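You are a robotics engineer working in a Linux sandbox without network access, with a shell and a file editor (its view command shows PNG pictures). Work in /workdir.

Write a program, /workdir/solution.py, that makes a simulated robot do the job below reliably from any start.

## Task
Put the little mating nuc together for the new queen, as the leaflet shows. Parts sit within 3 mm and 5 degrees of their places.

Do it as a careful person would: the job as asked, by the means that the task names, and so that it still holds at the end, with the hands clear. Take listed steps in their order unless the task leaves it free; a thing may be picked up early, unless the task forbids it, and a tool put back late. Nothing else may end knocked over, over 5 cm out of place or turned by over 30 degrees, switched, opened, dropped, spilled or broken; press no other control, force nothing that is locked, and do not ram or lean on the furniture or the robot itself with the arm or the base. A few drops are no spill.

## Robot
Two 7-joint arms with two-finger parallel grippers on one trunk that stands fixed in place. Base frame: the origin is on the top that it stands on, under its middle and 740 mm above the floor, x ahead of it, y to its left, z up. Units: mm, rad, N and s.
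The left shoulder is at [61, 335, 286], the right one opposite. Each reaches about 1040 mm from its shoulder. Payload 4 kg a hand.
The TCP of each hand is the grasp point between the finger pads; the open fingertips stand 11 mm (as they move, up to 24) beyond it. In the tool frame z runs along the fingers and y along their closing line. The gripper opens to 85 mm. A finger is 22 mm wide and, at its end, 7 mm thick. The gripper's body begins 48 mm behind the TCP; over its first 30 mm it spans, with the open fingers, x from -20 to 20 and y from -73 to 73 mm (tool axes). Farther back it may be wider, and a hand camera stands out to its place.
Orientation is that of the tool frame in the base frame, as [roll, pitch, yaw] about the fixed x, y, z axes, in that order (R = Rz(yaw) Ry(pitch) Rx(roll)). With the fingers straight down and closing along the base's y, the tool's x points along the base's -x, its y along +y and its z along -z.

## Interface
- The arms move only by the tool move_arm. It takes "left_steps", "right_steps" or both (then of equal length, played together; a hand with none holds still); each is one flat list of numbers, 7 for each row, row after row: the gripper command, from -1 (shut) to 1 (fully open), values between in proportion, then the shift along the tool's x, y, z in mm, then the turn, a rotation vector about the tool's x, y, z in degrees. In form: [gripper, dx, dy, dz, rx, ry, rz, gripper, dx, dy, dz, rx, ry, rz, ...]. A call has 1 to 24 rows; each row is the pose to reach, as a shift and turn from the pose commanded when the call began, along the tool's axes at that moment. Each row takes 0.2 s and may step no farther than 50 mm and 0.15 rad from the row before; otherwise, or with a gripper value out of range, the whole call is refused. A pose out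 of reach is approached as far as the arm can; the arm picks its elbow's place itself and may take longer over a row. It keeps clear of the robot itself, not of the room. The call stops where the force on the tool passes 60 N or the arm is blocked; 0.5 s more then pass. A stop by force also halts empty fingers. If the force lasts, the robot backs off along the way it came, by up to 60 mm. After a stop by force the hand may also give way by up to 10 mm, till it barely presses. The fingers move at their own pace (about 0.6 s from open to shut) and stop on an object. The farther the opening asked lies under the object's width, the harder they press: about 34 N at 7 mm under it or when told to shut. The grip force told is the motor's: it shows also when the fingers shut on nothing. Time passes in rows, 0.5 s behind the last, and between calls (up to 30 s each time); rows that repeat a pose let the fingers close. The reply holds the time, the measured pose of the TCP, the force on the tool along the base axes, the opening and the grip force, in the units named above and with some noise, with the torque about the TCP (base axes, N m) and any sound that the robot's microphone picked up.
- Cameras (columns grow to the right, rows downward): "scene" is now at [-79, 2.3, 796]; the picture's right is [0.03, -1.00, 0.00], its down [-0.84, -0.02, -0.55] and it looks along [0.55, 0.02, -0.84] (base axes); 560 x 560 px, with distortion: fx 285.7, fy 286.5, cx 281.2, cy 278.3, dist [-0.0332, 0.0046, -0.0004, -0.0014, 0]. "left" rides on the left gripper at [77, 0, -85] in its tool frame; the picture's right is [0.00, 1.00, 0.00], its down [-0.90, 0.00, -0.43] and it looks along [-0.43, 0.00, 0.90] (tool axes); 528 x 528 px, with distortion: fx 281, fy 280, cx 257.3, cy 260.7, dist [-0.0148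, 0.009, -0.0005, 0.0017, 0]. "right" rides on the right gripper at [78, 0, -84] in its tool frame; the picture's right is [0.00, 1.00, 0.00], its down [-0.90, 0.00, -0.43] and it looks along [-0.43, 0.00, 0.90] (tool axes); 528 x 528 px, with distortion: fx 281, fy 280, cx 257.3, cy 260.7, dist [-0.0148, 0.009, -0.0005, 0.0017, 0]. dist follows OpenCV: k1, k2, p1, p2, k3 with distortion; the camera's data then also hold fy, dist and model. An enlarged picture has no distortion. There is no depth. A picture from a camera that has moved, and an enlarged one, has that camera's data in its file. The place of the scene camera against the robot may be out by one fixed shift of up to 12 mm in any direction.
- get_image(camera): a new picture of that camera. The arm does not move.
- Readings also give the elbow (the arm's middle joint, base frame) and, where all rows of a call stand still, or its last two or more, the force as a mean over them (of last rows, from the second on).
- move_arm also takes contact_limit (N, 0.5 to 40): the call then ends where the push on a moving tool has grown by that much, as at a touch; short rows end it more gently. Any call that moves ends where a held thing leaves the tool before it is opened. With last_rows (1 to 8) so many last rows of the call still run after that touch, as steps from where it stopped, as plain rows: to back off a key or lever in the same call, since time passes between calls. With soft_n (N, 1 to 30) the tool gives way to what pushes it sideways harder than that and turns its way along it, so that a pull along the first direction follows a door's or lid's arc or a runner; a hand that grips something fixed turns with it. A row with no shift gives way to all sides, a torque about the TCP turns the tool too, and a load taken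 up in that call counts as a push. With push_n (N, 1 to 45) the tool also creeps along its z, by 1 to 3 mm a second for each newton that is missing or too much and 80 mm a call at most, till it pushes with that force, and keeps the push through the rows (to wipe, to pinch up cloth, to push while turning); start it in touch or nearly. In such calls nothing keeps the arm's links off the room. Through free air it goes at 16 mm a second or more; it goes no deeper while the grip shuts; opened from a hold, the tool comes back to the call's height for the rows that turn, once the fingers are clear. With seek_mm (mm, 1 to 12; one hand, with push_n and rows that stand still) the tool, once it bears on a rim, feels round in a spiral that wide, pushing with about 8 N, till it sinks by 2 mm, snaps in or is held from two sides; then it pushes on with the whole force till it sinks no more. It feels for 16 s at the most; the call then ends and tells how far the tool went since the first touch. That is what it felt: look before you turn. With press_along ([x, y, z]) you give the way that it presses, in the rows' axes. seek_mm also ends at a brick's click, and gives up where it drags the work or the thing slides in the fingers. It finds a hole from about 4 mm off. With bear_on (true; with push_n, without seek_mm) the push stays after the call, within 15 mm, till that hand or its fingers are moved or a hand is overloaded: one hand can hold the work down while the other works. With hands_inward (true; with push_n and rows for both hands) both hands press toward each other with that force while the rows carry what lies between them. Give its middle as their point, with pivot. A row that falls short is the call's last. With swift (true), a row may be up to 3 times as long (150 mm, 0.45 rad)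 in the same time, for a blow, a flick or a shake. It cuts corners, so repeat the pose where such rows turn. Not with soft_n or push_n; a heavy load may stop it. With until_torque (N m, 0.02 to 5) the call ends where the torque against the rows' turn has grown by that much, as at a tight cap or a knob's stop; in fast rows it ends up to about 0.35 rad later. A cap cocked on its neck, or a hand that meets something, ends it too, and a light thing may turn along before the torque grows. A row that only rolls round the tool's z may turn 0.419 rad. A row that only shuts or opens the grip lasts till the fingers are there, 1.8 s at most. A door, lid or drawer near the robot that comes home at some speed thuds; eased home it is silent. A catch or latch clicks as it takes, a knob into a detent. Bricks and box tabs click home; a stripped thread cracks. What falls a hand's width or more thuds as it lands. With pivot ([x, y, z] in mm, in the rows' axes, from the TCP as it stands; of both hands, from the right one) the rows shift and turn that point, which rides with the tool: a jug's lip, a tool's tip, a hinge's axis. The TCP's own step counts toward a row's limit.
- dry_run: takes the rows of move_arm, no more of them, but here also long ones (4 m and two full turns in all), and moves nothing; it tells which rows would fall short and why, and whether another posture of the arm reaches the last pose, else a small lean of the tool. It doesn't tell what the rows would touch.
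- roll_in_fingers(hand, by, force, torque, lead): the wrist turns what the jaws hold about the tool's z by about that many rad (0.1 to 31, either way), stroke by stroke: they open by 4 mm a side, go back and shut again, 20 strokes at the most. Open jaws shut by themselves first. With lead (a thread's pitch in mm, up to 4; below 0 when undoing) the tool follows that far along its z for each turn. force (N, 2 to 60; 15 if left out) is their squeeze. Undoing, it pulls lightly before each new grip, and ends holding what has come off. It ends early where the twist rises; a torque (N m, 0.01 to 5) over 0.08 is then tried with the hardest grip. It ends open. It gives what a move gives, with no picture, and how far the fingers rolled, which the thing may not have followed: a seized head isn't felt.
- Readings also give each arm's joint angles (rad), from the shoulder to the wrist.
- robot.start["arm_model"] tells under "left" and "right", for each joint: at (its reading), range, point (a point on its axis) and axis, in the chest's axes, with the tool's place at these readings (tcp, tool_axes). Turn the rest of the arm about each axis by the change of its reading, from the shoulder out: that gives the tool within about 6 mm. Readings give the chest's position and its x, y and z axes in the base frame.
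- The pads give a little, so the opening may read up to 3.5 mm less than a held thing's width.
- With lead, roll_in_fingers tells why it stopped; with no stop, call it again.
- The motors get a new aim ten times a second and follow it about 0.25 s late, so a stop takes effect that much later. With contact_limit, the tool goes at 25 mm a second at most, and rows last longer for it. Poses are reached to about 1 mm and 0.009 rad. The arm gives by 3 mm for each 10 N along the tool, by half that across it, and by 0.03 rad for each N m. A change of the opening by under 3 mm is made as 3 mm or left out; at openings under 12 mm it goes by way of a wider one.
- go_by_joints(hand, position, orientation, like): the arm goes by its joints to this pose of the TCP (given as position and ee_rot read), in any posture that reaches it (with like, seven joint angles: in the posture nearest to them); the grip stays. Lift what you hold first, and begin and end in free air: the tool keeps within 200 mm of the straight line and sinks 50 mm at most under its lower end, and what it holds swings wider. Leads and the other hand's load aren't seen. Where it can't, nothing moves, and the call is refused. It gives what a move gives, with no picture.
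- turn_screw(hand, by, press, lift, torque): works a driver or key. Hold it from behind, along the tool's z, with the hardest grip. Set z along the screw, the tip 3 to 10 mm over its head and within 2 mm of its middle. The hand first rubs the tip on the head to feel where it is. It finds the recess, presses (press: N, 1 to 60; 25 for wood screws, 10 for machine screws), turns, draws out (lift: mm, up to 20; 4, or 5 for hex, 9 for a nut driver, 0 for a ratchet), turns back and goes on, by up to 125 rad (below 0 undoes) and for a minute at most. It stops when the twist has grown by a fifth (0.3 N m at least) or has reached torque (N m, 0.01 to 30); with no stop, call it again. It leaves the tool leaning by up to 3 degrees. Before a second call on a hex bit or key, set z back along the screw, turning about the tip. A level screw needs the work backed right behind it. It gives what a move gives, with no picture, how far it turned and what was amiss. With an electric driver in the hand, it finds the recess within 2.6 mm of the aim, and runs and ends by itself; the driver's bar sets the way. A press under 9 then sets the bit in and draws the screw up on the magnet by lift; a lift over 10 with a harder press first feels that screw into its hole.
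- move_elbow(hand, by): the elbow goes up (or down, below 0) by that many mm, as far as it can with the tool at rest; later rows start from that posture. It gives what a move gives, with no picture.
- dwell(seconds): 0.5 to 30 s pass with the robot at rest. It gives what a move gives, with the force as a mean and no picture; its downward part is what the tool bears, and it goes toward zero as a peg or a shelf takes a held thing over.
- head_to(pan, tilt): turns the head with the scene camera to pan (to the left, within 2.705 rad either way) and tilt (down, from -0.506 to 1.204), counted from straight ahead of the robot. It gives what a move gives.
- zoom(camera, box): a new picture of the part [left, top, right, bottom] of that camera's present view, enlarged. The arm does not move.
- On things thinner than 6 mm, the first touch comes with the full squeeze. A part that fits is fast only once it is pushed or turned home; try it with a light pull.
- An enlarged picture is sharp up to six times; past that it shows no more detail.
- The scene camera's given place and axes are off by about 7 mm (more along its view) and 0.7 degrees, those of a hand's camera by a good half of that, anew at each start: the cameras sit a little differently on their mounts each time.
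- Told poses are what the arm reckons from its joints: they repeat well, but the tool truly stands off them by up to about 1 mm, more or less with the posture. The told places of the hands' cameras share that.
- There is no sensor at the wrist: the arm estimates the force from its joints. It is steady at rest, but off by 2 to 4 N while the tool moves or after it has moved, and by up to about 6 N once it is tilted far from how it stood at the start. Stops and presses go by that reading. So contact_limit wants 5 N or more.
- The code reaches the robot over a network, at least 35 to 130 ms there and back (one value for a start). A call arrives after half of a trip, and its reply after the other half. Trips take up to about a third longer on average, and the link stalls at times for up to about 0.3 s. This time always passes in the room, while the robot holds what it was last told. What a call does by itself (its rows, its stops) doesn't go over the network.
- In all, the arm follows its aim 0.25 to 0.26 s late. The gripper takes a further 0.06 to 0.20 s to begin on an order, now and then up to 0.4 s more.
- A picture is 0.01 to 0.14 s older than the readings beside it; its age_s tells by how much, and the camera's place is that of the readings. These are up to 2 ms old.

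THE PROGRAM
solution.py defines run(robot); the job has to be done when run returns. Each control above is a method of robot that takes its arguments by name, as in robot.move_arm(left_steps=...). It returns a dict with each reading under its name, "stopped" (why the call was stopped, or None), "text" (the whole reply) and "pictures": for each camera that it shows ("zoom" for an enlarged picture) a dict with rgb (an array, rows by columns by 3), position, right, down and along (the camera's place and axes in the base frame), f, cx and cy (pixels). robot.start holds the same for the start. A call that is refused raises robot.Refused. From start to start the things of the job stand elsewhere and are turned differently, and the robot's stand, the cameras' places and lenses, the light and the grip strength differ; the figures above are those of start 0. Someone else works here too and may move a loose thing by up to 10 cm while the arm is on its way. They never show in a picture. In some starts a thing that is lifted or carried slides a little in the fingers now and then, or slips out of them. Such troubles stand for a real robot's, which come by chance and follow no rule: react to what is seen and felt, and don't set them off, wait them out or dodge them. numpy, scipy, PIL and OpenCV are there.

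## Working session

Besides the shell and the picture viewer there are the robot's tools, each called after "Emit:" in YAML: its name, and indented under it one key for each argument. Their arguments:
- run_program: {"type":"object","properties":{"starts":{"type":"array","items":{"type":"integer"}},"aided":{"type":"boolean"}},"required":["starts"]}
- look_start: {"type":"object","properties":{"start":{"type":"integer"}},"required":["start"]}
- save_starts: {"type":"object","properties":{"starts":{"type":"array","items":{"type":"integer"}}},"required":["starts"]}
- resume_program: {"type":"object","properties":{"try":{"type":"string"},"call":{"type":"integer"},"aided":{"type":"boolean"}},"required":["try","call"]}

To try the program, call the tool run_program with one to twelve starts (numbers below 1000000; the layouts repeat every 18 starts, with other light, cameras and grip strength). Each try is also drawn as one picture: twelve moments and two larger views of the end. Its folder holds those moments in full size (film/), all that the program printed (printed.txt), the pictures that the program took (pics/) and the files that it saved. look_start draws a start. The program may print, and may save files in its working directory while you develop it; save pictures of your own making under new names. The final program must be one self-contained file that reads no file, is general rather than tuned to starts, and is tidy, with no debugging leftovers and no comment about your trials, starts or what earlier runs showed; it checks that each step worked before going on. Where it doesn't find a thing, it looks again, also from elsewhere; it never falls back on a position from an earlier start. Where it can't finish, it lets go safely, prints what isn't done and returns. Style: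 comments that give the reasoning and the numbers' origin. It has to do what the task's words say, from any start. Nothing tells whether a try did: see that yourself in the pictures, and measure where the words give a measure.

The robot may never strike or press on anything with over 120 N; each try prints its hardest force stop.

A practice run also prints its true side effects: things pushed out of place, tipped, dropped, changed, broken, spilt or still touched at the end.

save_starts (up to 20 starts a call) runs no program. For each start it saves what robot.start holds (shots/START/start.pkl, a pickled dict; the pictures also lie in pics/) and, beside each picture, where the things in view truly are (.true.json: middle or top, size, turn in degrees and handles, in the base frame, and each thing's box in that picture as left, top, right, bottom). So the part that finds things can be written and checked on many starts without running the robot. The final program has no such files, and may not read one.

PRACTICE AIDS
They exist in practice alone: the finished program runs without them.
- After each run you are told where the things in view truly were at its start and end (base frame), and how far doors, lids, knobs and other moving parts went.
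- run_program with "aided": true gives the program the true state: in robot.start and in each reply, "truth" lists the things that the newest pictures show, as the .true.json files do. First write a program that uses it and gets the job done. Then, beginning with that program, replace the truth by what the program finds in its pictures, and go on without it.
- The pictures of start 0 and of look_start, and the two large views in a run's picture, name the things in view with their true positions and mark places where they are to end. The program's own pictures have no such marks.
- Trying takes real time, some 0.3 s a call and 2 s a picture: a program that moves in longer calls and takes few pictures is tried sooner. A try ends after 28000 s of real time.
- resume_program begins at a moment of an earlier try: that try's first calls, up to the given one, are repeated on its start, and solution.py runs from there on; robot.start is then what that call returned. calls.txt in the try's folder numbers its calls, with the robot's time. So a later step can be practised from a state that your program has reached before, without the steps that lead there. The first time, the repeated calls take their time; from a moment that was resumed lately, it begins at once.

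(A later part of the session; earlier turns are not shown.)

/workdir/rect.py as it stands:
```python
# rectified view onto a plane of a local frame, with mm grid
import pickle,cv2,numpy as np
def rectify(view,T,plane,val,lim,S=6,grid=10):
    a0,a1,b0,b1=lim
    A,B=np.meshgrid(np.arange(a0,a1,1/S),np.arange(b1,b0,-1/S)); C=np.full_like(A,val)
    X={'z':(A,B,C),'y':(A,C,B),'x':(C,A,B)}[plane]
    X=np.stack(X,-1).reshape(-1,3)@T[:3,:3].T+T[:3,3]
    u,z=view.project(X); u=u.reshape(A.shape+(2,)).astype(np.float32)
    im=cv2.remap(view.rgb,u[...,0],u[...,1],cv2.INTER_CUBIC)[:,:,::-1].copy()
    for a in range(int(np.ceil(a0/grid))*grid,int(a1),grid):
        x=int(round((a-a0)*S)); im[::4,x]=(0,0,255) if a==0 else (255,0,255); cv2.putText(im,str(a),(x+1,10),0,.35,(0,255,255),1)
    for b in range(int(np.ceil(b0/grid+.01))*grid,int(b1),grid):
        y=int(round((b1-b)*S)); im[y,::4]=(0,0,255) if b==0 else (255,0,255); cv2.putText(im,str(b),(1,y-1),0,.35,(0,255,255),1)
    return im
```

```bash
cd /workdir && cat src/i_job.py
```

```text
# ---------------------------------------------------------------- the job

STEEPEST = 52  # degrees of lean; with more, the gripper's body comes down to the things around
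HOVER = 55  # mm back from a grip, where the hand stops for a last look
TRIES = 7  # at one part
RELEASE = 5  # mm by which the jaws open to let go in the nuc; there is no room for more beside the end frames


class Job(Watch):
    restless = 0  # failed tries at the present part; each makes the next choice of grip more random

    # ---- planning

    def at_stop(self, seat, stop, held):
        """The tool's pose for a part (held: its pose in the tool frame) at an offset from its seat."""
        return self.body.T @ pose(stop) @ seat @ inv(held)

    def strain(self, arm, tool):
        """The cost of a tool pose: for its lean, and for being near the ends of the arm's reach."""
        if lean(tool) > STEEPEST or not (arm.might_reach(tool) and arm.might_reach(backed(tool, HOVER))):
            return np.inf
        span = np.linalg.norm(apply(tool, (0, 0, -310)) - arm.points[1])
        return lean(tool) / 40 + max(span - 640, 360 - span, 0) / 40

    def room(self, part, T, tool, width, more):
        """The gap around a gripper that comes up to a part at T, opened by so much more than its width, and shuts."""
        others = self.things(part) + [self.mast]
        return min(self.gap(tool, width, others), *(self.gap(backed(tool, by), min(width + more, 85), others) for by in (0, 12, 30, HOVER)),
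                   *(9 * self.gap(backed(tool, by), width + 4, [Thing(part.shape, T)]) - 3 for by in (0, 12)))

    def room_at_seat(self, part, seat, held, width):
        tool = self.at_stop(seat, (0, 0, 0), held)
        others = self.things(part) + [self.mast]
        above = self.gap(self.at_stop(seat, part.stops[1], held), width, [t for t in others if t is not self.body and t.holder is not self.body],
                         Thing(part.shape, held))
        return min(above, *(self.gap(backed(tool, by), width + RELEASE, others) for by in (0, 15, HOVER)))

    def way_in(self, arm, part, seat, held, width, start, q):
        """Rows that carry a part to its first stop, if the arm can also go on from there to the seat."""
        poses = [self.at_stop(seat, stop, held) for stop in (part.stops[0], (0, 0, 0))]
        way = self.route(arm, poses[0], start, q, Thing(part.shape, held), part, width)
        if way and arm.follow(way[1], rows_between(*poses) + rows_between(poses[1], backed(poses[1], HOVER))):
            return way[0]
        return None

    def lifted(self, part, tool, grip):
        """Straight up from a grip till the part is clear of its rack or whatever it lies among."""
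        for by in range(25, 140, 15):
            if self.gap(raised(tool, by), grip.width, self.things(part), Thing(part.shape, inv(grip.T))) > 8:
                break
        return raised(tool, by)

    def side_by_side(self, giver, giver_width, taker):
        """The gap between two grippers on one part while one comes and the other goes; poses in the part's frame."""
        up = shift(z=1000)
        return min(self.gap(up @ backed(a, by), min(wide + 12, 85), [Thing(gripper_shape(round(narrow)), up @ b)])
                   for a, wide, b, narrow in ((taker.T, taker.width, giver, giver_width), (giver, giver_width, taker.T, taker.width))
                   for by in (0, 25))

    def last_grips(self, arm, part):
        """The grips with which this arm could put the part in, as (cost, grip, seat), the cheapest first."""
        options = [(grip.cost + self.strain(arm, self.body.T @ seat @ grip.T), grip, seat)
                   for grip in part.grips for seat in part.seats]
        return sorted((o for o in options if o[0] < np.inf), key=lambda o: o[0])

    def plan_pick(self, part):
        """The hand, the grip and the opening to take a part up with: for putting it in, or else for handing it over."""
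        least = 1.2 - 0.5 * self.restless

        @lru_cache(None)
        def pick_cost(grip):
            gaps = {more: self.room(part, part.T, part.T @ grip.T, grip.width, more) for more in (16, 8)}
            return min((max(6 - gap, 0) / 2 + (more < 16) if gap > least else np.inf, more) for more, gap in gaps.items())

        @lru_cache(None)
        def seat_cost(grip, number):
            gap = self.room_at_seat(part, part.seats[number], inv(grip.T), grip.width)
            return max(2 - gap, 0) if gap > -0.5 else np.inf

        def takeover_cost(arm, grip):
            for cost, last, seat in self.last_grips(self.other(arm), part)[:12]:
                number = next(i for i, s in enumerate(part.seats) if s is seat)
                if seat_cost(last, number) < np.inf and (gap := self.side_by_side(grip.T, grip.width, last)) > 5:
                    return cost + max(20 - gap, 0) / 8
            return 15  # it would have to be laid down in the open and taken up anew

        options = []
        for arm, grip in itertools.product(self.arms.values(), part.grips):
            tool = part.T @ grip.T
            cost = grip.cost + self.strain(arm, tool) + apart(arm.T, tool) / 1000 + angle(arm.T, tool) / 400
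            cost += 1.5 * self.restless * RANDOM.random()
            options.append((cost + 6, arm, grip, None))
            for number, seat in enumerate(part.seats):
                there = self.body.T @ seat @ grip.T
                options.append((cost + self.strain(arm, there) + angle(tool, there) / 400, arm, grip, number))
        # Best first: the costly checks are made only for an option that is still the cheapest without them.
        queue = [(cost, i, False) for i, (cost, *_) in enumerate(options) if cost < np.inf]
        heapq.heapify(queue)
        while queue:
            cost, i, checked = heapq.heappop(queue)
            _, arm, grip, number = options[i]
            extra, more = pick_cost(grip)
            if not checked:
                if extra < np.inf:
                    extra += takeover_cost(arm, grip) if number is None else seat_cost(grip, number)
                if extra < np.inf:
                    heapq.heappush(queue, (cost + extra, i, True))
                continue
            with self.imagined(self.other(arm), *self.other(arm).parked):
                tool = part.T @ grip.T
                hover, up = backed(tool, HOVER), self.lifted(part, tool, grip)
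                way = self.route(arm, hover, opening=min(grip.width + more, 85))
                course = way and arm.follow(way[1], rows_between(hover, tool) + rows_between(tool, up))
                if course and (number is None or self.way_in(arm, part, part.seats[number], inv(grip.T), grip.width, up, course[-1])):
                    return arm, grip, grip.width + more
        part.sure = False
        raise Trouble(f"there is no way to take the {part.name} and put it in")

    def plan_entry(self, arm, part):
        """The seat for the part as this hand holds it and the rows to its first stop, or None."""
        tools = [self.at_stop(seat, (0, 0, 0), part.T) for seat in part.seats]
        costs = [self.strain(arm, tool) + angle(arm.T, tool) / 400 + self.restless * RANDOM.random() for tool in tools]
        for i in np.argsort(costs):
            if costs[i] < np.inf and self.room_at_seat(part, part.seats[i], part.T, part.grip.width) > -1.5:
                rows = self.way_in(arm, part, part.seats[i], part.T, part.grip.width, arm.T, arm.q)
                if rows:
                    return part.seats[i], rows
        return None

    def plan_meeting(self, giver, part):
        """The other hand's grip, and the giver's rows to a pose in the air where the hands lean toward each other."""
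        taker, options, tried = self.other(giver), [], []
        for cost, grip, seat in self.last_grips(taker, part):
            if len(tried) > 5 or grip in tried or self.room_at_seat(part, seat, inv(grip.T), grip.width) < -0.5:
                continue
            gap = self.side_by_side(inv(part.T), part.grip.width, grip)
            if gap < 3:
                continue
            tried.append(grip)
            second = part.T @ grip.T
            across, down = unit(EZ - second[:3, 2]), unit(EZ + second[:3, 2] + 1e-3 * EX)
            R = Rotation.align_vectors([-giver.side * EY, -EZ], [across, down], [10, 1])[0].as_matrix()
            for place, yaw, pitch in itertools.product(((470, 0, 290), (560, 0, 250), (420, 0, 380)), (0, 25, -25),
                                                       (0, 25, -25, 50, -50, 90, -90, 135, -135, 180)):
                T = pose(place) @ turn(EZ, yaw) @ turn(EY, pitch) @ pose(R=R) @ pose(-second[:3, 3] / 2)
                steepest = max(lean(T), lean(T @ second))
                if steepest < 110 and giver.might_reach(T) and taker.might_reach(T @ second):
                    options.append((cost + max(20 - gap, 0) / 8 + steepest / 30 + abs(yaw) / 60 + angle(giver.T, T) / 300
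                                    + abs(place[0] - 470) / 200 + self.restless * RANDOM.random(), grip, T))
        for _, grip, T in sorted(options, key=lambda option: option[0])[:80]:
            way = self.route(giver, T)
            if way and giver.follow(way[1], rows_between(T, backed(T, 70))):
                with self.imagined(giver, T, way[1]):
                    tool = T @ part.T @ grip.T
                    second = self.route(taker, backed(tool, HOVER), opening=grip.width + 12)
                    if second and taker.follow(second[1], rows_between(backed(tool, HOVER), tool)):
                        return grip, way[0]
        return None

    # ---- doing

    def close_on(self, arm, part, grip, tool):
        """Feel the way from the last look to the grip and shut the jaws; they must stop at the part's width."""
        hover, opening = backed(tool, HOVER), arm.asked
        self.shift_to(arm, hover, 1.5)
        self.shift_to(arm, backed(tool, 22), 0.6)
        if self.feel_to(arm, tool):
            self.shift_to(arm, tool, 0.8)
            self.jaws(arm, 0)
            if max(grip.width - 4, 0.8) < arm.opening < grip.width + 2.5:
                return
            self.jaws(arm, opening)
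        self.play(arm, rows_between(arm.T, hover, mm=20))
        raise Trouble(f"the {arm.name} hand got no proper grip on the {part.name}")

    def pick(self, part):
        arm, grip, opening = self.plan_pick(part)
        self.park(self.other(arm))
        arm.asked = min(opening, 85)
        self.travel(arm, backed(part.T @ grip.T, HOVER))
        part.sure = False
        for _ in range(3):
            before = part.T
            view = self.look(arm, middle_of(part), part.shape.radius + 25)
            if not self.track(part, part.views + [view]):
                raise Trouble(f"the {part.name} is not where it was")
            if displacement(part.shape, before, part.T) < 5:
                break
            part.views = []
            self.travel(arm, backed(part.T @ grip.T, HOVER))
        tool = part.T @ grip.T
        if self.room(part, part.T, tool, grip.width, opening - grip.width) < -0.5 * self.restless:
            raise Trouble(f"there is no room for the fingers at the {part.name}")
        self.close_on(arm, part, grip, tool)
        up = self.lifted(part, arm.T, grip)
        part.T, part.holder, part.grip, part.views = inv(grip.T), arm.name, grip, []
        if not self.feel_to(arm, raised(arm.T, 15), force=18):
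            self.let_go(arm, part, opening)
            raise Trouble(f"the {part.name} is caught on something")
        self.travel(arm, up, rows_between(arm.T, up, mm=25))
        self.track(part, [self.look(arm)])

    def let_go(self, arm, part, opening):
        part.T, part.holder, part.sure = part.place(self.tools()), None, False
        self.jaws(arm, opening)
        self.play(arm, rows_between(arm.T, backed(arm.T, 14), mm=14) + rows_between(backed(arm.T, 14), backed(arm.T, HOVER), mm=25))

    def hand_over(self, giver, part):
        """Pass the part to the other hand in the air, into a grip by which it can be put in."""
        taker = self.other(giver)
        self.park(taker)
        plan = self.plan_meeting(giver, part)
        if plan is None:
            self.set_down(giver, part)
            raise Trouble(f"the {part.name} can't be put in as it was held")
        grip, rows = plan
        self.travel(giver, rows[-1], rows)
        taker.asked = min(grip.width + 12, 85)
        self.travel(taker, backed(part.place(self.tools()) @ grip.T, HOVER))
        if not self.track(part, [self.look(taker, apply(part.place(self.tools()), part.shape.middle), part.shape.radius + 25)]):
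            self.park(taker)
            self.set_down(giver, part)
            raise Trouble(f"the {part.name} is not held as was thought")
        self.close_on(taker, part, grip, part.place(self.tools()) @ grip.T)
        opening = part.grip.width + 12
        part.T, part.holder, part.grip = inv(grip.T), taker.name, grip
        self.jaws(giver, opening)
        self.play(giver, rows_between(giver.T, backed(giver.T, 70), mm=20))
        self.park(giver)
        self.track(part, [self.look(taker)])

    def set_down(self, arm, part):
        """Lay a part on a free spot of the board, in the way that keeps the hand most upright."""
        others, held = self.obstacles(arm), part.T
        rests = sorted(part.shape.rests, key=lambda R: lean(pose(R=R) @ inv(held)))[:2]
        spots = apply(self.board.T, [(x, y, MAT) for x in range(-380, 381, 40) for y in range(-120, 121, 40)])
        for R, spot in itertools.product(rests, sorted(spots, key=lambda p: np.linalg.norm(p - arm.T[:3, 3]))):
            for yaw in range(0, 360, 60):
                T = turn(EZ, yaw) @ pose(R=R)
                corners = apply(T, part.shape.hull)
                tool = pose(spot - (*corners[:, :2].mean(0), corners[:, 2].min())) @ T @ inv(held)
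                if arm.might_reach(tool) and self.gap(raised(tool, 12), part.grip.width + 12, others, part) > 10:
                    way = self.route(arm, raised(tool, 12))
                    if way:
                        self.travel(arm, raised(tool, 12), way[0])
                        self.feel_to(arm, raised(tool, -1), mm=2)
                        return self.let_go(arm, part, part.grip.width + 12)

    def onlooker(self, arm, part, seat):
        """The other hand, brought to where it sees the part going in; None if it can't get there."""
        other = self.other(arm)
        points = apply(self.body.T @ seat, part.shape.hull)
        try:
            self.go_and_see(other, points, (), (65, 55, 75), (300, 360), [part, self.body], 35)
        except Trouble:
            return None
        return other

    def sight(self, eye, part, near=None):
        """Measure the body and the held part in the same pictures, so that the camera's own errors cancel."""
        views = [self.look(eye)] if near is None else [self.look(eye, near, 70), self.look(eye)]
        self.track(part, views)
        self.body.sure = self.track(self.body, views)
        if not self.body.sure:
            raise Trouble("the nuc body is not where it was")

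    def misfit(self, part):
        """How far a part is from its seat, where 1 is the task's 3 mm or 5 degrees."""
        T = inv(self.body.T) @ part.place(self.tools())
        return min(max(np.linalg.norm(apply(T, part.shape.middle) - apply(seat, part.shape.middle)) / 3,
                       (tilt(T) if part.round else angle(T, seat)) / 5) for seat in part.seats)

    def try_entry(self, arm, eye, part, seat, nudge):
        """Lower the part from stop to stop, setting it right at each; tells whether it got home."""
        def tool(stop):
            return self.at_stop(seat, stop + nudge, part.T)

        for number, stop in enumerate(part.stops[1:]):
            goal = tool(stop)
            if not self.feel_to(arm, goal, mm=3 if number else 5) or arm.T[2, 3] > goal[2, 3] + 1.5:
                return False
            self.sight(eye, part, None if number else apply(self.body.T @ seat, part.shape.middle))
            if number and displacement(part.shape, arm.T @ part.T, tool(stop) @ part.T) > 2.5:
                return False  # a corner is caught, and the part turns in the fingers
            self.shift_to(arm, tool(stop))
        last = arm.T[2, 3] - tool(np.zeros(3))[2, 3]
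        if self.feel_to(arm, raised(arm.T, 3 - last), force=8, mm=3 if last < 30 else 5):
            self.feel_to(arm, raised(arm.T, -4), force=8, mm=1.5)
        self.sight(eye, part)
        return self.misfit(part) < 0.75

    def rise_to(self, arm, part, seat, stop):
        """Straight up, till the part is at least as high as this stop."""
        rise = self.at_stop(seat, stop, part.T)[2, 3] - arm.T[2, 3]
        if rise > 0:
            self.play(arm, rows_between(arm.T, raised(arm.T, rise), mm=10))

    def seat_part(self, arm, eye, part, seat):
        """Try the entry till it works: twice as measured, then a little to each side. Tells whether it did."""
        stop = part.stops[0]
        for nudge in [0 * EX] * 2 + [mm * sign * way for mm in (0.7, 1.4) for way in part.nudges for sign in (1, -1)]:
            for _ in range(3):
                self.sight(eye, part)
                goal = self.at_stop(seat, stop, part.T)
                far = displacement(part.shape, arm.T @ part.T, goal @ part.T) > 5
                self.shift_to(arm, goal, 1)
                if not far:
                    break
            if self.try_entry(arm, eye, part, seat, nudge):
                return True
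            stop = part.stops[1] + (0, 0, 6)
            self.rise_to(arm, part, seat, stop)
        return False

    def insert(self, arm, part, seat, rows):
        self.travel(arm, rows[-1], rows)
        # The roof hides the body from the hand that holds it; and two eyes may do what one has failed at.
        eye = (part.shape is ROOF or self.restless % 2) and self.onlooker(arm, part, seat) or arm
        try:
            if not self.seat_part(arm, eye, part, seat):
                raise Trouble(f"the {part.name} does not go in")
        except Trouble:
            if part.held:
                self.rise_to(arm, part, seat, part.stops[0])
            raise
        self.let_go(arm, part, part.grip.width + RELEASE)
        view = self.look(eye)
        if not (self.track(self.body, [view]) and self.track(part, [view]) and self.misfit(part) < 0.8):
            raise Trouble(f"the {part.name} may not sit right")

    def install(self, part):
        self.find(self.body)
        if not part.held:
            self.find(part)
            if self.misfit(part) < 3 and part.views:
                self.track(self.body, part.views)
            if self.misfit(part) < 0.85:
                return
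            self.pick(part)
        self.park(self.other(self.arms[part.holder]))
        plan = self.plan_entry(self.arms[part.holder], part)
        if plan is None:
            self.hand_over(self.arms[part.holder], part)
            plan = self.plan_entry(self.arms[part.holder], part)
        if plan is None:
            raise Trouble(f"there is no way to the {part.name}'s place")
        self.insert(self.arms[part.holder], part, *plan)

    def work_through(self, step):
        """Put in the parts of one step; one that can't be taken now waits for the others. Returns those left."""
        left, failures = list(step), {part: 0 for part in step}
        while left and failures[left[0]] < TRIES:
            part = left[0]
            self.restless = max(failures[part] - 1, 0)
            try:
                self.install(part)
            except (Trouble, self.robot.Refused) as trouble:
                print(f"Trying again: {trouble}")
                failures[part] += 1
                if not part.held:
                    left.append(left.pop(0))
                continue
            part.T, part.holder = inv(self.body.T) @ part.T, self.body
            left.remove(part)
            print(f"The {part.name} is in.")
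        return left

    def clear_away(self):
        """Lay down what is still held and take both hands away."""
        for arm in self.arms.values():
            for action in (lambda: self.load(arm) and self.set_down(arm, self.load(arm)), lambda: self.park(arm)):
                try:
                    action()
                except (Trouble, self.robot.Refused) as trouble:
                    print(f"While clearing away: {trouble}")


def run(robot):
    job = Job(robot)
    try:
        job.survey()
        for step in job.steps:
            if job.work_through(step):
                break
    except (Trouble, robot.Refused) as trouble:
        print(f"Stopped: {trouble}")
    job.clear_away()
    missing = [part.name for part in job.parts if part.holder is not job.body]
    print("Not done: " + ", ".join(missing) if missing else "The nuc is put together.")
```

```bash
cd /workdir && cat dbg.py build.py lg.py ov.py sim.py p1.py p2.py; ls runs runs/008_start1 | head -60; nproc; free -g
```

```text
# ---- practice-only logging, appended to the program by build.py
import os, pickle, sys, time
LOG = open("log.txt", "w")
def _f(T):
    return "None" if T is None else "(%.1f %.1f %.1f|%.1f %.1f %.1f)" % (*T[:3, 3], *Rotation.from_matrix(T[:3, :3]).as_euler("xyz", degrees=True))
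def _who():
    f, names = sys._getframe(2), []
    while f and len(names) < 4:
        if f.f_code.co_name[0] not in "_<" and f.f_code.co_name not in ("run", "install", "work_through"):
            names.append(f.f_code.co_name)
        f = f.f_back
    return "<".join(names)
def _log(*a):
    print(*a, file=LOG, flush=True)
_S = dict(n=0, calls=0, clock=0)
def _wrap(cls, name):
    def deco(fn):
        old = getattr(cls, name)
        setattr(cls, name, lambda self, *a, **k: fn(old, self, *a, **k))
    return deco
@_wrap(Cell, "take_in")
def _take_in(old, self, reply):
    _S["calls"] += 1; _S["clock"] = reply["clock"]; _S["reply"] = reply
    return old(self, reply)
@_wrap(Cell, "play")
def _play(old, self, arm, rows, **k):
    stopped = "exc"
    try:
        stopped = old(self, arm, rows, **k)
        return stopped
    finally:
        r = _S["reply"]
        _log("#%d t%.0f %s %s n=%d" % (_S["calls"], _S["clock"], arm.name[0], _who(), len(rows)), _f(arm.T), "err", np.round(arm.T[:3, 3] - rows[-1][:3, 3], 1), "%.2f" % angle(arm.T, rows[-1]),
             "F", np.round(arm.force, 1), "o%.1f" % arm.opening, np.round(arm.q, 1) if len(rows) > 8 and not k else "", "STOP " + stopped[:90] if stopped else "")
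@_wrap(Cell, "look")
def _look(old, self, arm, *a):
    v = old(self, arm, *a)
    _S["n"] += 1; _S["calls"] += 1; v.n = _S["n"]
    cv2.imwrite("v%03d.png" % v.n, v.rgb[:, :, ::-1])
    pickle.dump(dict(f=v.f, centre=v.centre, told=v.told, camera=v.camera.name, mount=v.camera.mount, cast=v.camera.cast, tools=v.tools, openings=v.openings, balls=v.balls, state=_state(self)), open("v%03d.pk" % v.n, "wb"))
    _log("#%d view %d %s %s" % (_S["calls"], v.n, v.camera.name, _who()))
    return v
def _state(job):
    return [(t.T, "body" if t.holder is job.body else t.holder) for t in (job.board, job.leaflet, job.body, *job.parts)]
@_wrap(Watch, "track")
def _track(old, self, part, views):
    before = part.T; ok = old(self, part, views)
    extra = ""
    if part.held:
        extra = "slid " + _f(part.T @ part.grip.T)
    if part is not self.body:
        extra += " inbody " + _f(inv(self.body.T) @ part.place(self.tools()))
    _log("   track", part.name, "%.2f" % agreement(views[-1:], part, self.things()), ok, "d%.1f" % displacement(part.shape, before, part.T), "" if part.held else _f(part.T), extra)
    pickle.dump(_state(self), open("s%03d.pk" % views[-1].n, "wb"))
    return ok
_best_of = best_of
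def best_of(thing, poses, views, *a, **k):
    r = _best_of(thing, poses, views, *a, **k)
    _log("   best", getattr(thing, "name", "board/leaflet"), _who(), " ".join("%.2f" % s for s, _ in r), _f(r[0][1]))
    return r
@_wrap(Watch, "survey")
def _survey(old, self):
    old(self)
    _log("mounts", *[_f(c.mount) + str(np.round(c.cast[:2], 2)) for c in (self.scene, *(a.camera for a in self.arms.values()))])
    pickle.dump((_state(self), {c.name: (c.mount, c.cast) for c in (self.scene, *(a.camera for a in self.arms.values()))}), open("survey.pk", "wb"))
@_wrap(Watch, "inspect")
def _inspect(old, self, part):
    ok = old(self, part)
    for v in part.views:
        pickle.dump(_state(self), open("s%03d.pk" % v.n, "wb"))
    return ok
@_wrap(Job, "plan_pick")
def _plan(old, self, part):
    t = time.process_time(); arm, grip, opening = r = old(self, part)
    _log("== plan", part.name, arm.name, "w", grip.width, opening, "cost %.1f" % grip.cost, _f(grip.T), "lean %.0f" % lean(part.T @ grip.T), "%.1fs" % (time.process_time() - t))
    return r
@_wrap(Job, "install")
def _install(old, self, part):
    _log("==== install", part.name)
    try:
        return old(self, part)
    except Exception as e:
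        _log("!!!!", repr(e)); raise
import glob,sys
s=''.join(open(f).read() for f in sorted(glob.glob('/workdir/src/*.py')))
if 'final' not in sys.argv: s+='\n\n'+open('/workdir/dbg.py').read()+''.join(open(f).read() for f in sys.argv[1:])
open('/workdir/solution.py','w').write(s); print(len(s.splitlines()),'lines')
import sys,re
# usage: lg.py run 'part name' occurrence_from count [moves]
L=open('runs/%s/log.txt'%sys.argv[1] if sys.argv[1][0]!='/' else sys.argv[1]+'/log.txt').read().split('==== install ')[1:]
if len(sys.argv)==2:
    for i,b in enumerate(L):
        t=re.findall(r' t(\d+) ',b) or ['?']; e=re.findall(r'!!!! (.*)',b); print(i,b.split('\n')[0],'t',t[0],t[-1],'entries',b.count('sight<try_entry'),e[0][8:-1] if e else '')
    sys.exit()
a,b=(list(map(int,sys.argv[2].split('-')))*2)[:2]; mx=int(sys.argv[3]) if len(sys.argv)>3 else 999; out=[]
for blk in L[a:b+1]:
    for l in blk.split('\n'):
        if re.match(r'#\d+ t\d+ . (shift_to|travel<(park|go_and))',l) and 'STOP' not in l and 'all' not in sys.argv: continue
        l=re.sub(r'<(try_entry|seat_part|insert|close_on|pick|find|inspect|hand_over)(?=[< ]|$)','',l); l=re.sub(r'stopped in row (\d+).*',r'\1',l); l=re.sub(r'\[( *-?\d\.\d? *){7}\]','',l); l=re.sub(r' +',' ',l)
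        if ' view ' in l: out.append(' v'+l.split()[2]+l.split()[3][0]); continue
        if 'track nuc body' in l: out.append(' | body'+re.sub(r'True ','',l[15:])); continue
        out.append(('' if l.startswith(' track') else '\n')+l.replace('True ',''))
print('\n'.join(''.join(out).split('\n')[:mx]))
from dev import *
SHAPES=[BOARD,LEAFLET,BODY]+[p.shape for st in list_steps() for p in st]
def things_of(state):
    L=[Thing(sh,T,h) for sh,(T,h) in zip(SHAPES,state)]
    for t in L:
        if t.holder=='body': t.holder=L[2]
    return L
def getview(d,n,cams=None):
    k=pickle.load(open(f'{d}/v{n:03d}.pk','rb')); c=Camera(k['camera']) if cams is None else cams[k['camera']]
    if cams is None: c.mount,c.cast=k['mount'],k['cast']
    T=k['told']; v=View(dict(rgb=cv2.imread(f'{d}/v{n:03d}.png')[:,:,::-1],f=k['f'],cx=k['centre'][0]+.5,cy=k['centre'][1]+.5,position=T[:3,3],right=T[:3,0],down=T[:3,1],along=T[:3,2]),c,k['tools'],k['openings'],k['balls'])
    v.before=things_of(k['state']); p=f'{d}/s{n:03d}.pk'; v.after=things_of(pickle.load(open(p,'rb'))) if os.path.exists(p) else v.before; v.n=n
    return v
if __name__=='__main__':
    a=sys.argv[1:]; raw='raw' in a; sv='sv' in a; sc=1.5 if 'big' in a else 1; ims=[]
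    for x in a:
        if x in('raw','sv','big'): continue
        if not x.isdigit(): d=x if x[0]=='/' else 'runs/'+x; continue
        if sv:
            st,m=pickle.load(open(d+'/survey.pk','rb')); cams=newmounts()
            for c in cams: cams[c].mount,cams[c].cast=m[c]
            v=getview(d,int(x),cams); L=things_of(st)
        else: v=getview(d,int(x)); L=v.after
        L=[t for t in L if t.T is not None]
        ims.append(label(overlay(v,[] if raw else [t for t in L if sv or t.shape not in(BOARD,LEAFLET)],L,sc),x))
    montage(ims,2 if sc>1 or len(ims)==4 else min(3,len(ims)))
from dev import *
RGB={k:None for k in COLOURS}
def rgb_of(c,level):
    u,v=COLOURS[c][0]-.08,COLOURS[c][1]-.04; g=level-(u+v)/3
    return np.exp([g+u,g,g+v])-8
LIGHT=unit([.3,.5,1.])
def render(T,f,cx,cy,n,things,tools,rng):
    uv=np.stack(np.meshgrid(np.arange(n)+.5,np.arange(n)+.5),-1)
    rays=(unit(np.concatenate([(uv-(cx,cy))/f,np.ones((n,n,1))],-1))@T[:3,:3].T).astype(np.float32)
    depth=np.where(rays[...,2]<-.01,-T[2,3]/np.minimum(rays[...,2],-.01),1e5).astype(np.float32); im=np.zeros((n,n,3),np.float32)+(200,170,125)
    for th in sorted(things,key=lambda t:t.shape.clear):
        P=th.place(tools); eye=apply(inv(P),T[:3,3])
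        for so in th.shape.solids:
            L=apply(inv(T)@P,so.corners)
            if L[:,2].max()<1: continue
            px=L[:,:2]/np.maximum(L[:,2:],1)*f+(cx,cy)
            (x0,y0),(x1,y1)=np.clip([px.min(0)-1,px.max(0)+2],0,n).astype(int)
            if x1<=x0 or y1<=y0: continue
            N=(P[:3,:3]@so.normals.T).astype(np.float32); rate=rays[y0:y1,x0:x1]@N+1e-9
            cr=(so.offsets-so.normals@eye).astype(np.float32)/rate; e=np.where(rate<0,cr,0); k=e.argmax(-1); en=e.max(-1)
            hit=(en<np.where(rate>0,cr,np.inf).min(-1))&(en<depth[y0:y1,x0:x1])&(en>0)
            c=so.colour or 'black'; lo,hi=COLOURS[c][4:]
            lv=np.clip(hi-.25-.55*(1-LIGHT@N),lo+.1,9) if so.colour else 3+.3*(LIGHT@N)
            col=np.array([rgb_of(c,l) for l in lv])[k]
            if c=='clear':
                H=apply(inv(P),T[:3,3]+rays[y0:y1,x0:x1]*en[...,None])
                for x,y,z,r in th.shape.holes: hit&=np.hypot(H[...,0]-x,H[...,1]-y)>r
                col=.75*im[y0:y1,x0:x1]+.25*col
            depth[y0:y1,x0:x1][hit]=en[hit]; im[y0:y1,x0:x1][hit]=col[hit]
    return np.clip(cv2.GaussianBlur(im,(0,0),.6)+rng.normal(0,1.5,im.shape),0,255).astype(np.uint8)
SH={'nuc body':BODY,'comb frame':FRAME,'queen excluder':EXCLUDER,'fondant feeder':FEEDER,'nuc roof':ROOF,'crown board':CROWN,'nuc board':BOARD,'cell plug':PLUG,'feed hole cork':CORK,'entrance slide':RED,'vent slide':GREEN,'nuc leaflet':LEAFLET}
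ROOFP=Shape([box(-115,115,-75,75,31.5,32.5,'white'),box(-40,40,-7,7,32.5,52.5,'handle'),*(box(s*110,s*115,-75,75,0,22,'white') for s in(1,-1)),*(box(-110,110,s*70,s*75,0,22,'white') for s in(1,-1))],5)
def gap2(a,A,b,B):
    a,b=(ROOFP if x is ROOF else x for x in(a,b))
    if np.linalg.norm(apply(A,a.middle)-apply(B,b.middle))>a.radius+b.radius+1: return 9
    if b is CROWN and a in(PLUG,CORK):
        p=apply(inv(B)@A,a.probes); d=b.distance(p)
        for x,y,z,r in b.holes: d=np.maximum(d,r-np.hypot(p[:,0]-x,p[:,1]-y))
        return d.min()
    return min(b.distance(apply(inv(B)@A,a.edges['points'])).min(),a.distance(apply(inv(A)@B,b.edges['points'])).min())
class Sim:
    class Refused(Exception): pass
    def __init__(s,st,seed=0):
        s.rng=np.random.default_rng(st+100*seed); s.d=pickle.load(open(f'/workdir/shots/{st}/start.pkl','rb')); s.start=dict(s.d); s.clock=0; s.n=0; s.hook=None
        s.A={h:Arm(h,s.d) for h in('left','right')}; s.th=[]; s.mount={c:pose(s.rng.normal(0,2 if c!='scene' else 5,3),rot(s.rng.normal(0,.003,3))) for c in('left','right','scene')}
        s.hold={h:None for h in s.A}; s.hits=[]
        for t in sorted(truth(st),key=lambda t:t['tilt']>3):
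            if t['name'] not in SH: continue
            sh=SH[t['name']]; T=turn(EZ,t['yaw']); z=t['foot_top_z'][0]
            if t['tilt']>20 or (sh in (RED,GREEN) and z<5):
                R=[R for R in sh.rests if (R[2,1]>.8 if sh is not PLUG else abs(R[2,2])<.6)][0]
                if sh is not PLUG and t['tilt']>83: R=[R for R in sh.rests if R[2,1]<-.9][0]
                if sh is not PLUG and t['tilt']==90: R=[R for R in sh.rests if abs(R[2,0])>.7][0]
                T=T@pose(R=R)
            c=apply(T,sh.corners); T=shift(*(np.array(t['centre'][:2])-(c.min(0)+c.max(0))[:2]/2 if sh is not BODY else np.array(t['centre'][:2])-apply(T,sh.middle)[:2]),z-c[:,2].min())@T
            if sh is BOARD or sh is LEAFLET: T[2,3]=0
            th=Thing(sh,T); th.name=t['name']; s.th.append(th)
            if t['tilt']>3: th.T=raised(T,60); s.fall(th)
        for th in s.th:
            if th.shape is FEEDER: th.T=raised(th.T,20); s.fall(th)
    def tools(s): return {h:a.T for h,a in s.A.items()}
    def worst(s,th,T):
        return min([(gap2(th.shape,T,o.shape,o.place(s.tools())),o.name) for o in s.th if o is not th and not(o.shape is BOARD and th.shape in(PLUG,CORK) and tilt(T)<5 and T[2,3]>10)]+[(apply(T,th.shape.corners)[:,2].min(),'table')])
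    def fall(s,th):
        z=0
        for step in(2,.25):
            while s.worst(th,raised(th.T,-step))[0]>-.12 and z<500: th.T=raised(th.T,-step); z+=step
        return z
    def reply(s,stopped=None):
        r={'stopped':stopped,'clock':s.clock,'pictures':{},'text':''}
        for h,a in s.A.items():
            r.update({h+'_position':a.T[:3,3].round(1).tolist(),h+'_ee_rot':Rotation.from_matrix(a.T[:3,:3]).as_euler('xyz').round(3).tolist(),h+'_force':[0,0,0],h+'_joint angles':a.q.tolist(),h+'_opening':a.opening})
        if s.hook: s.hook(s)
        return r
    def ik(s,a,T):
        q=a.q
        for _ in range(4):
            P,pts,ax=a.chain(q); J=np.vstack([np.cross(ax,P[:3,3]-pts).T/300,ax.T]); e=step_between(P,T); e[:3]/=300
            q=np.clip(q+J.T@np.linalg.solve(J@J.T+1e-4*np.eye(6),e),*a.range.T)
        P=a.chain(q)[0]; a.q=q; a.T=T if apart(P,T)<2 and angle(P,T)<1 else P
    def touch(s,h):
        a=s.A[h]; G=gripper_shape(round(a.opening)); P=gripper_probes(round(a.opening))[0]; W=apply(a.T,P)
        g=[(o.shape.distance(apply(inv(o.place(s.tools())),W)).min(),'finger-'+o.name) for o in s.th if o is not s.hold[h]]+[(W[:,2].min(),'finger-table')]
        o=s.A['left' if h=='right' else 'right']; g.append((gripper_shape(round(o.opening)).distance(apply(inv(o.T),W)).min(),'hands'))
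        if s.hold[h] is not None and s.hold[h].holder==h: g.append(s.worst(s.hold[h],s.hold[h].place(s.tools())))
        return min(g)
    def move_arm(s,left_steps=None,right_steps=None,contact_limit=None,**kw):
        h='left' if left_steps else 'right'; a=s.A[h]; rows=np.reshape(left_steps or right_steps,(-1,7)); T0=prev=a.T; s.clock+=.6
        P=[T0@pose(r[1:4],rot(np.radians(r[4:]))) for r in rows]
        if len(rows)>24 or any(apart(A,B)>50 or angle(A,B)>8.6 for A,B in zip([T0]+P,P)) or np.abs(rows[:,0]).max()>1: raise s.Refused('bad rows')
        s.grip(h,42.5*(rows[0,0]+1)); g0=min(s.touch(h)[0],0)
        for T in P:
            n=int(apart(prev,T)/(.7 if contact_limit else 12))+1; s.clock+=max(.2,apart(prev,T)/25 if contact_limit else 0)
            for k in range(1,n+1):
                old=a.T,a.q; s.ik(a,nudged(prev,step_between(prev,T)*k/n)); g,what=s.touch(h)
                if g<g0-.3:
                    if contact_limit: a.T,a.q=old; print('   sim: contact',what); return s.reply('the force on the tool changed by as much as was asked')
                    if g<g0-1.2: a.T,a.q=old; s.hits.append(what); print('   SIM: CRASH',h,what,g); return s.reply('force')
            prev=T
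        return s.reply()
    def grip(s,h,w):
        a=s.A[h]; th=s.hold[h]
        if th is not None:
            if w>a.opening:
                s.hold[h]=None; a.opening=w; o='left' if h=='right' else 'right'
                if th.holder==h:
                    th.T=th.place(s.tools()); th.holder=None
                    if s.hold[o] is th: th.T=inv(s.A[o].T)@th.T; th.holder=o
                    else:
                        z=s.fall(th)
                        if z>3: print('   SIM: fell',th.name,z)
            return
        if w<a.opening-1:
            best=None
            for th in s.th:
                if th.shape in(BOARD,LEAFLET): continue
                for wd in np.arange(a.opening,w-.01,-1.):
                    p=apply(inv(a.T)@th.place(s.tools()),np.vstack([th.shape.edges['points'],th.shape.skin['points']])); tip=fingertip(wd)
                    p=p[(abs(p[:,0])<11)&(p[:,2]<tip)&(p[:,2]>tip-39)&(abs(p[:,1])<a.opening/2)]
                    if not len(p): 
                        if wd<a.opening-14: break
                        continue
                    if np.ptp(p[:,1])>=wd-.5:
                        if best is None or np.ptp(p[:,1])>best[0]: best=np.ptp(p[:,1]),th,(p[:,1].max()+p[:,1].min())/2
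                        break
            if best:
                wd,th,y=best; a.opening=wd-.8; s.hold[h]=th
                if abs(y)>2: print('   SIM: off-centre grip',y)
                if th.holder is None: th.T=shift(y=-y)@inv(a.T)@th.T; th.holder=h
                return
        a.opening=w
    def go_by_joints(s,hand,position,orientation,like):
        a=s.A[hand]; a.q=np.array(like,float); T=pose(position,Rotation.from_euler('xyz',orientation).as_matrix())
        for R in rows_between(a.chain(a.q)[0],T): s.ik(a,R)
        s.clock+=9; print('   sim: go_by_joints',hand,a.q); return s.reply()
    def zoom(s,camera,box):
        p=s.d['pictures'][camera]; n=len(p['rgb']); k=n/(box[2]-box[0]); s.n+=1; s.clock+=.2
        T=View(p,Camera(camera)).told if camera=='scene' else s.A[camera].T@s.A[camera].eye
        f,cx,cy=p['f']*k,(p['cx']-box[0])*k,(p['cy']-box[1])*k
        G=[Thing(gripper_shape(round(a.opening),h!=camera),a.T) for h,a in s.A.items()]
        rgb=render(T@s.mount[camera],f,cx,cy,n,s.th+G,s.tools(),s.rng); s.last=rgb
        return {'pictures':{'zoom':dict(rgb=rgb,position=T[:3,3],right=T[:3,0],down=T[:3,1],along=T[:3,2],f=f,cx=cx,cy=cy)}}
    def report(s):
        B=[t for t in s.th if t.shape is BODY][0].T; out=[]
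        for t in s.th:
            seats=[x for st in list_steps() for p in st if p.shape is t.shape for x in p.seats]
            if seats: out.append('%s %.1f'%(t.name[:6],min(apart(inv(B)@t.place(s.tools()),x) for x in seats)))
        print('END t=%.0f pics=%d hits=%s'%(s.clock,s.n,s.hits),', '.join(out))
if __name__=='__main__':
    os.makedirs('/tmp/sim'+sys.argv[1],exist_ok=True); os.chdir('/tmp/sim'+sys.argv[1]); exec(open('/workdir/dbg.py').read()); _sv=Watch.survey
    for st in sys.argv[1:]:
        s=Sim(int(st)); t0=time.time(); print('=== start',st)
        def sv(job):
            _sv(job); print('survey %.0fs'%(time.time()-t0),'body',job.body.sure,*['%s:%s'%(p.name[:5],'None' if p.T is None else '%.1f'%min(np.linalg.norm(middle_of(p)-middle_of(t)) for t in s.th if t.shape is p.shape)) for p in [job.body]+job.parts])
        Job.survey=sv
        run(s); s.report(); print('cpu %.0f'%(time.time()-t0))
from sim import *
def mkjob(st):
    s=Sim(st); job=Job(s)
    for arm in job.arms.values(): job.play(arm, rows_between(arm.T, arm.pulled_in(raised(arm.T, max(0, 350 - arm.T[2, 3])))))
    for arm in sorted(job.arms.values(), key=lambda a: -a.side * a.T[1, 3]): job.park(arm)
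    L=list(s.th)
    for t in (job.board,job.leaflet,job.body,*job.parts):
        for o in L:
            if o.shape is t.shape: t.T=o.T; t.sure=True; t.simt=o; L.remove(o); break
    return s,job
def done(job,n):
    for step in job.steps[:n]:
        for p in step: p.T=p.seats[0]; p.holder=job.body; p.simt.T=job.body.T@p.seats[0]
if __name__=='__main__':
    s,job=mkjob(int(sys.argv[1])); done(job,3)
    for part in job.steps[3]:
        print(part.name,fmt(part.T))
        for i,g in enumerate(part.grips):
            tool=part.T@g.T
            st=[job.strain(a,tool) for a in job.arms.values()]
            if min(st)<99: print(i,g.width,'lean %.0f'%lean(tool),np.round(st,1),'room %.1f %.1f'%(job.room(part,part.T,tool,g.width,16),job.room(part,part.T,tool,g.width,8)),'side',np.round([job.side_by_side(g.T,g.width,l) for l in part.grips[:12]],0))
        for a in job.arms.values():
            for c,g,seat in job.last_grips(a,part): print(a.name,part.grips.index(g),'%.1f'%c,'%.1f'%job.room_at_seat(part,seat,inv(g.T),g.width))
from p1 import *
import traceback
st,n=int(sys.argv[1]),int(sys.argv[2])
os.makedirs('/tmp/sim%d'%st,exist_ok=True); os.chdir('/tmp/sim%d'%st); exec(open('/workdir/dbg.py').read())
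s,job=mkjob(st); done(job,n)
for a in job.arms.values(): a.camera.mount=s.mount[a.name]
job.scene.mount=s.mount['scene']
for p in job.parts: p.sure=tilt(p.T)<5
t0=time.time()
for step in job.steps[n:]:
    if job.work_through(step): break
job.clear_away(); s.report(); print('cpu %.0f'%(time.time()-t0))
runs:
002_start1
003_start0
004_start0
005_start1
006_start13
006_start2
006_start4
006_start7
007_start7
008_start0
008_start1
008_start11
008_start13
008_start2
008_start3
008_start7

runs/008_start1:
calls.txt
film
film.png
log.txt
pics
printed.txt
s009.pk
s010.pk
s011.pk
s013.pk
s014.pk
s015.pk
s016.pk
s017.pk
s018.pk
s019.pk
s020.pk
s022.pk
s023.pk
s024.pk
s025.pk
s026.pk
s027.pk
s028.pk
s030.pk
s031.pk
s032.pk
s033.pk
s034.pk
s035.pk
s036.pk
s038.pk
s039.pk
s040.pk
s041.pk
s042.pk
s043.pk
s044.pk
s046.pk
s047.pk
s048.pk
2
               total        used        free      shared  buff/cache   available
Mem:               3           0           3           0           0           3
Swap:              0           0           0
```

```bash
cd /workdir && export OMP_NUM_THREADS=1 OPENBLAS_NUM_THREADS=1; for s in 2 1 7 13 0; do echo "--- $s"; python lg.py 008_start$s; tail -5 runs/008_start$s/printed.txt; done; cat x1.py; cat dev.py
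```

```text
--- 2
0 queen excluder t 82 128 entries 5 
1 feeder t 132 167 entries 4 
2 comb frame t 170 207 entries 4 
3 comb frame t 210 245 entries 4 
4 comb frame t 251 290 entries 4 
5 vent slide t 294 382 entries 4 'the vent slide may not sit right'
6 entrance slide t 386 460 entries 4 
7 vent slide t 463 533 entries 11 
8 crown board t 536 596 entries 9 
9 cork t 600 631 entries 3 
10 cell plug t 633 713 entries 9 'the cell plug may not sit right'
11 cell plug t 715 718 entries 0 
12 roof t 725 854 entries 30 'the roof does not go in'
13 roof t 858 971 entries 30 'the roof does not go in'
14 roof t 974 1106 entries 30 'the roof does not go in'
The cell plug is in.
Trying again: the roof does not go in
Trying again: the roof does not go in
Trying again: the roof does not go in
Not done: roof
--- 1
0 queen excluder t 74 117 entries 5 
1 feeder t 120 157 entries 4 
2 comb frame t 160 197 entries 4 
3 comb frame t 200 235 entries 4 
4 comb frame t 239 279 entries 4 
5 vent slide t 283 424 entries 31 'the vent slide does not go in'
6 vent slide t 425 509 entries 19 'the vent slide may not sit right'
7 entrance slide t 512 642 entries 27 'the entrance slide does not go in'
8 entrance slide t 642 749 entries 24 'the entrance slide does not go in'
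9 entrance slide t 750 778 entries 4 'the entrance slide may not sit right'
10 vent slide t 782 871 entries 8 
Trying again: the entrance slide does not go in
Trying again: the entrance slide does not go in
Trying again: the entrance slide may not sit right
The vent slide is in.
Not done: entrance slide, crown board, cork, cell plug, roof
--- 7
0 queen excluder t 94 134 entries 5 
1 feeder t 137 169 entries 0 'there is no way to take the feeder and put it in'
2 feeder t 172 180 entries 0 'there is no way to take the feeder and put it in'
3 feeder t 183 190 entries 0 'there is no way to take the feeder and put it in'
The queen excluder is in.
Trying again: there is no way to take the feeder and put it in
Trying again: there is no way to take the feeder and put it in
Trying again: there is no way to take the feeder and put it in
Not done: feeder, comb frame, comb frame, comb frame, vent slide, entrance slide, crown board, cork, cell plug, roof
--- 13
0 queen excluder t 76 117 entries 5 
1 feeder t 120 143 entries 0 'the left hand got no proper grip on the feeder'
2 feeder t 145 164 entries 0 'there is no way to take the feeder and put it in'
3 feeder t 168 224 entries 4 
4 comb frame t 228 312 entries 14 'the comb frame does not go in'
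5 comb frame t 313 377 entries 13 'the comb frame does not go in'
6 comb frame t 378 458 entries 16 'the comb frame may not sit right'
7 comb frame t 461 475 entries 0 'the comb frame has left the fingers'
8 comb frame t 478 529 entries 4 
Trying again: the comb frame does not go in
Trying again: the comb frame may not sit right
Trying again: the comb frame has left the fingers
The comb frame is in.
Not done: comb frame, comb frame, vent slide, entrance slide, crown board, cork, cell plug, roof
--- 0
0 queen excluder t 93 146 entries 5 
1 feeder t 149 163 entries 0 'the feeder has left the fingers'
2 feeder t 164 259 entries 0 'there is no way to take the feeder and put it in'
3 feeder t 263 377 entries 0 'the feeder is nowhere to be seen'
The queen excluder is in.
Trying again: the feeder has left the fingers
Trying again: there is no way to take the feeder and put it in
Trying again: the feeder is nowhere to be seen
Not done: feeder, comb frame, comb frame, comb frame, vent slide, entrance slide, crown board, cork, cell plug, roof

TRIES = 3
_run = run
def _show(job, part, dists=(260,)):
    job.find(part); job.pick(part)
    arm = job.arms[part.holder]; other = job.other(arm); job.park(other)
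    def tool(side, y, roll, down):
        return shift(470, y * side, 330) @ turn(EX, -side * (90 - down)) @ turn(EZ, roll) @ DOWN
    for roll in (0, 180, 90, -90):
        T = tool(arm.side, 90, roll, 10); way = job.route(arm, T)
        if way:
            job.travel(arm, T, way[0]); break
    mid = apply(part.place(job.tools()), part.shape.middle)
    job.look(None, mid, part.shape.radius + 40)
    n = 0
    for down, yaw in ((10, 0), (50, 0), (10, 35), (10, -35)):
        for roll in (0, 180, 90, -90):
            T = turn(EZ, yaw) @ tool(other.side, 0, roll, down)
            sight = apply(T @ turn(EY, -13.5), EZ) - T[:3, 3]
            T[:3, 3] = mid - 270 * sight - T[:3, :3] @ other.eye[:3, 3]
            way = other.might_reach(T) and job.route(other, T)
            if way:
                job.travel(other, T, way[0]); job.look(other, mid, part.shape.radius + 25); break
    job.park(other)
def run(robot):
    st = int(os.getcwd().split("start")[-1])
    if st not in (3, 11):
        return _run(robot)
    job = Job(robot); job.survey()
    if st == 3:
        part = job.steps[6][0]; _show(job, part); arm = job.arms[part.holder]
        seat, rows = job.plan_entry(arm, part)
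        job.travel(arm, rows[-1], rows); eye = job.onlooker(arm, part, seat) or arm
        job.sight(eye, part); job.shift_to(arm, job.at_stop(seat, part.stops[1], part.T))
        job.sight(eye, part); job.shift_to(arm, job.at_stop(seat, part.stops[1], part.T))
        job.feel_to(arm, job.at_stop(seat, (0, 0, -15), part.T), mm=3); job.sight(eye, part)
        job.let_go(arm, part, 22); job.sight(eye, part)
    else:
        for part in [job.steps[4][0]] + job.steps[5]:
            if part.shape is not CROWN:
                _show(job, part)
            try:
                job.install(part)
                part.T, part.holder = inv(job.body.T) @ part.T, job.body
            except Trouble as e:
                print(e); break
import glob,pickle,json,sys,os,time
exec(''.join(open(f).read() for f in sorted(glob.glob('/workdir/src/*.py'))))
from rect import rectify
def truth(s):
    seen={}
    for c in ['scene','left','right']:
        for t in json.load(open(f'/workdir/shots/{s%18}/pics/000_{c}.true.json'))['things']:
            seen[(t['name'],tuple(t['centre']))]=t
    return list(seen.values())
def oldview(path,cam,mounts):
    return View(pickle.load(open(path+'.pkl','rb')),mounts[cam])
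def overlay(v,things,others=(),scale=1):
    im=cv2.resize(v.rgb[:,:,::-1],None,fx=scale,fy=scale,interpolation=cv2.INTER_CUBIC)
    for t in things:
        n=v.outline(t,[o for o in (*things,*others) if o is not t])
        u=v.project(apply(t.place(v.tools),t.shape.edges['points'][n]))[0]
        for x,y in (u+.5)*scale-.5: cv2.circle(im,(int(x*16),int(y*16)),10,(255,0,255),-1,cv2.LINE_AA,4)
    return im
def montage(ims,n,name='/workdir/m.png'):
    h=max(i.shape[0] for i in ims); w=max(i.shape[1] for i in ims)
    ims=[cv2.copyMakeBorder(i,0,h-i.shape[0],0,w-i.shape[1],cv2.BORDER_CONSTANT) for i in ims]
    while len(ims)%n: ims.append(np.zeros_like(ims[0]))
    cv2.imwrite(name,np.vstack([np.hstack(ims[i:i+n]) for i in range(0,len(ims),n)]))
def fmt(T): return '(%.1f %.1f %.1f | %.2f %.2f %.2f)'%(*T[:3,3],*Rotation.from_matrix(T[:3,:3]).as_euler('xyz',degrees=True))
np.set_printoptions(precision=2,suppress=True,linewidth=160)
def tools_of(r):
    return {h:pose(r[h+'_position'],Rotation.from_euler('xyz',r[h+'_ee_rot']).as_matrix()) for h in ('left','right')},{h:r[h+'_opening'] for h in ('left','right')}
def pk2(path,mounts):
    pic,cam,r=pickle.load(open(path+'.pk2','rb'))
    v=View(pic,mounts[cam])
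    if cam!='scene':
        st=int(os.path.dirname(path).split('start')[1]); d=pickle.load(open(f'/workdir/shots/{st}/start.pkl','rb'))
        m0=inv(tools_of(d)[0][cam])@View(d['pictures'][cam],mounts[cam]).told
        v.tools={cam:v.told@inv(m0)}; v.openings={cam:85}
    v.reply=r; v.name=os.path.basename(path); return v
def newmounts(): return {c:Camera(c) for c in ('left','right','scene')}
def label(im,t):
    im=im.copy(); cv2.putText(im,t,(4,16),0,.55,(0,255,255),1); return im
```

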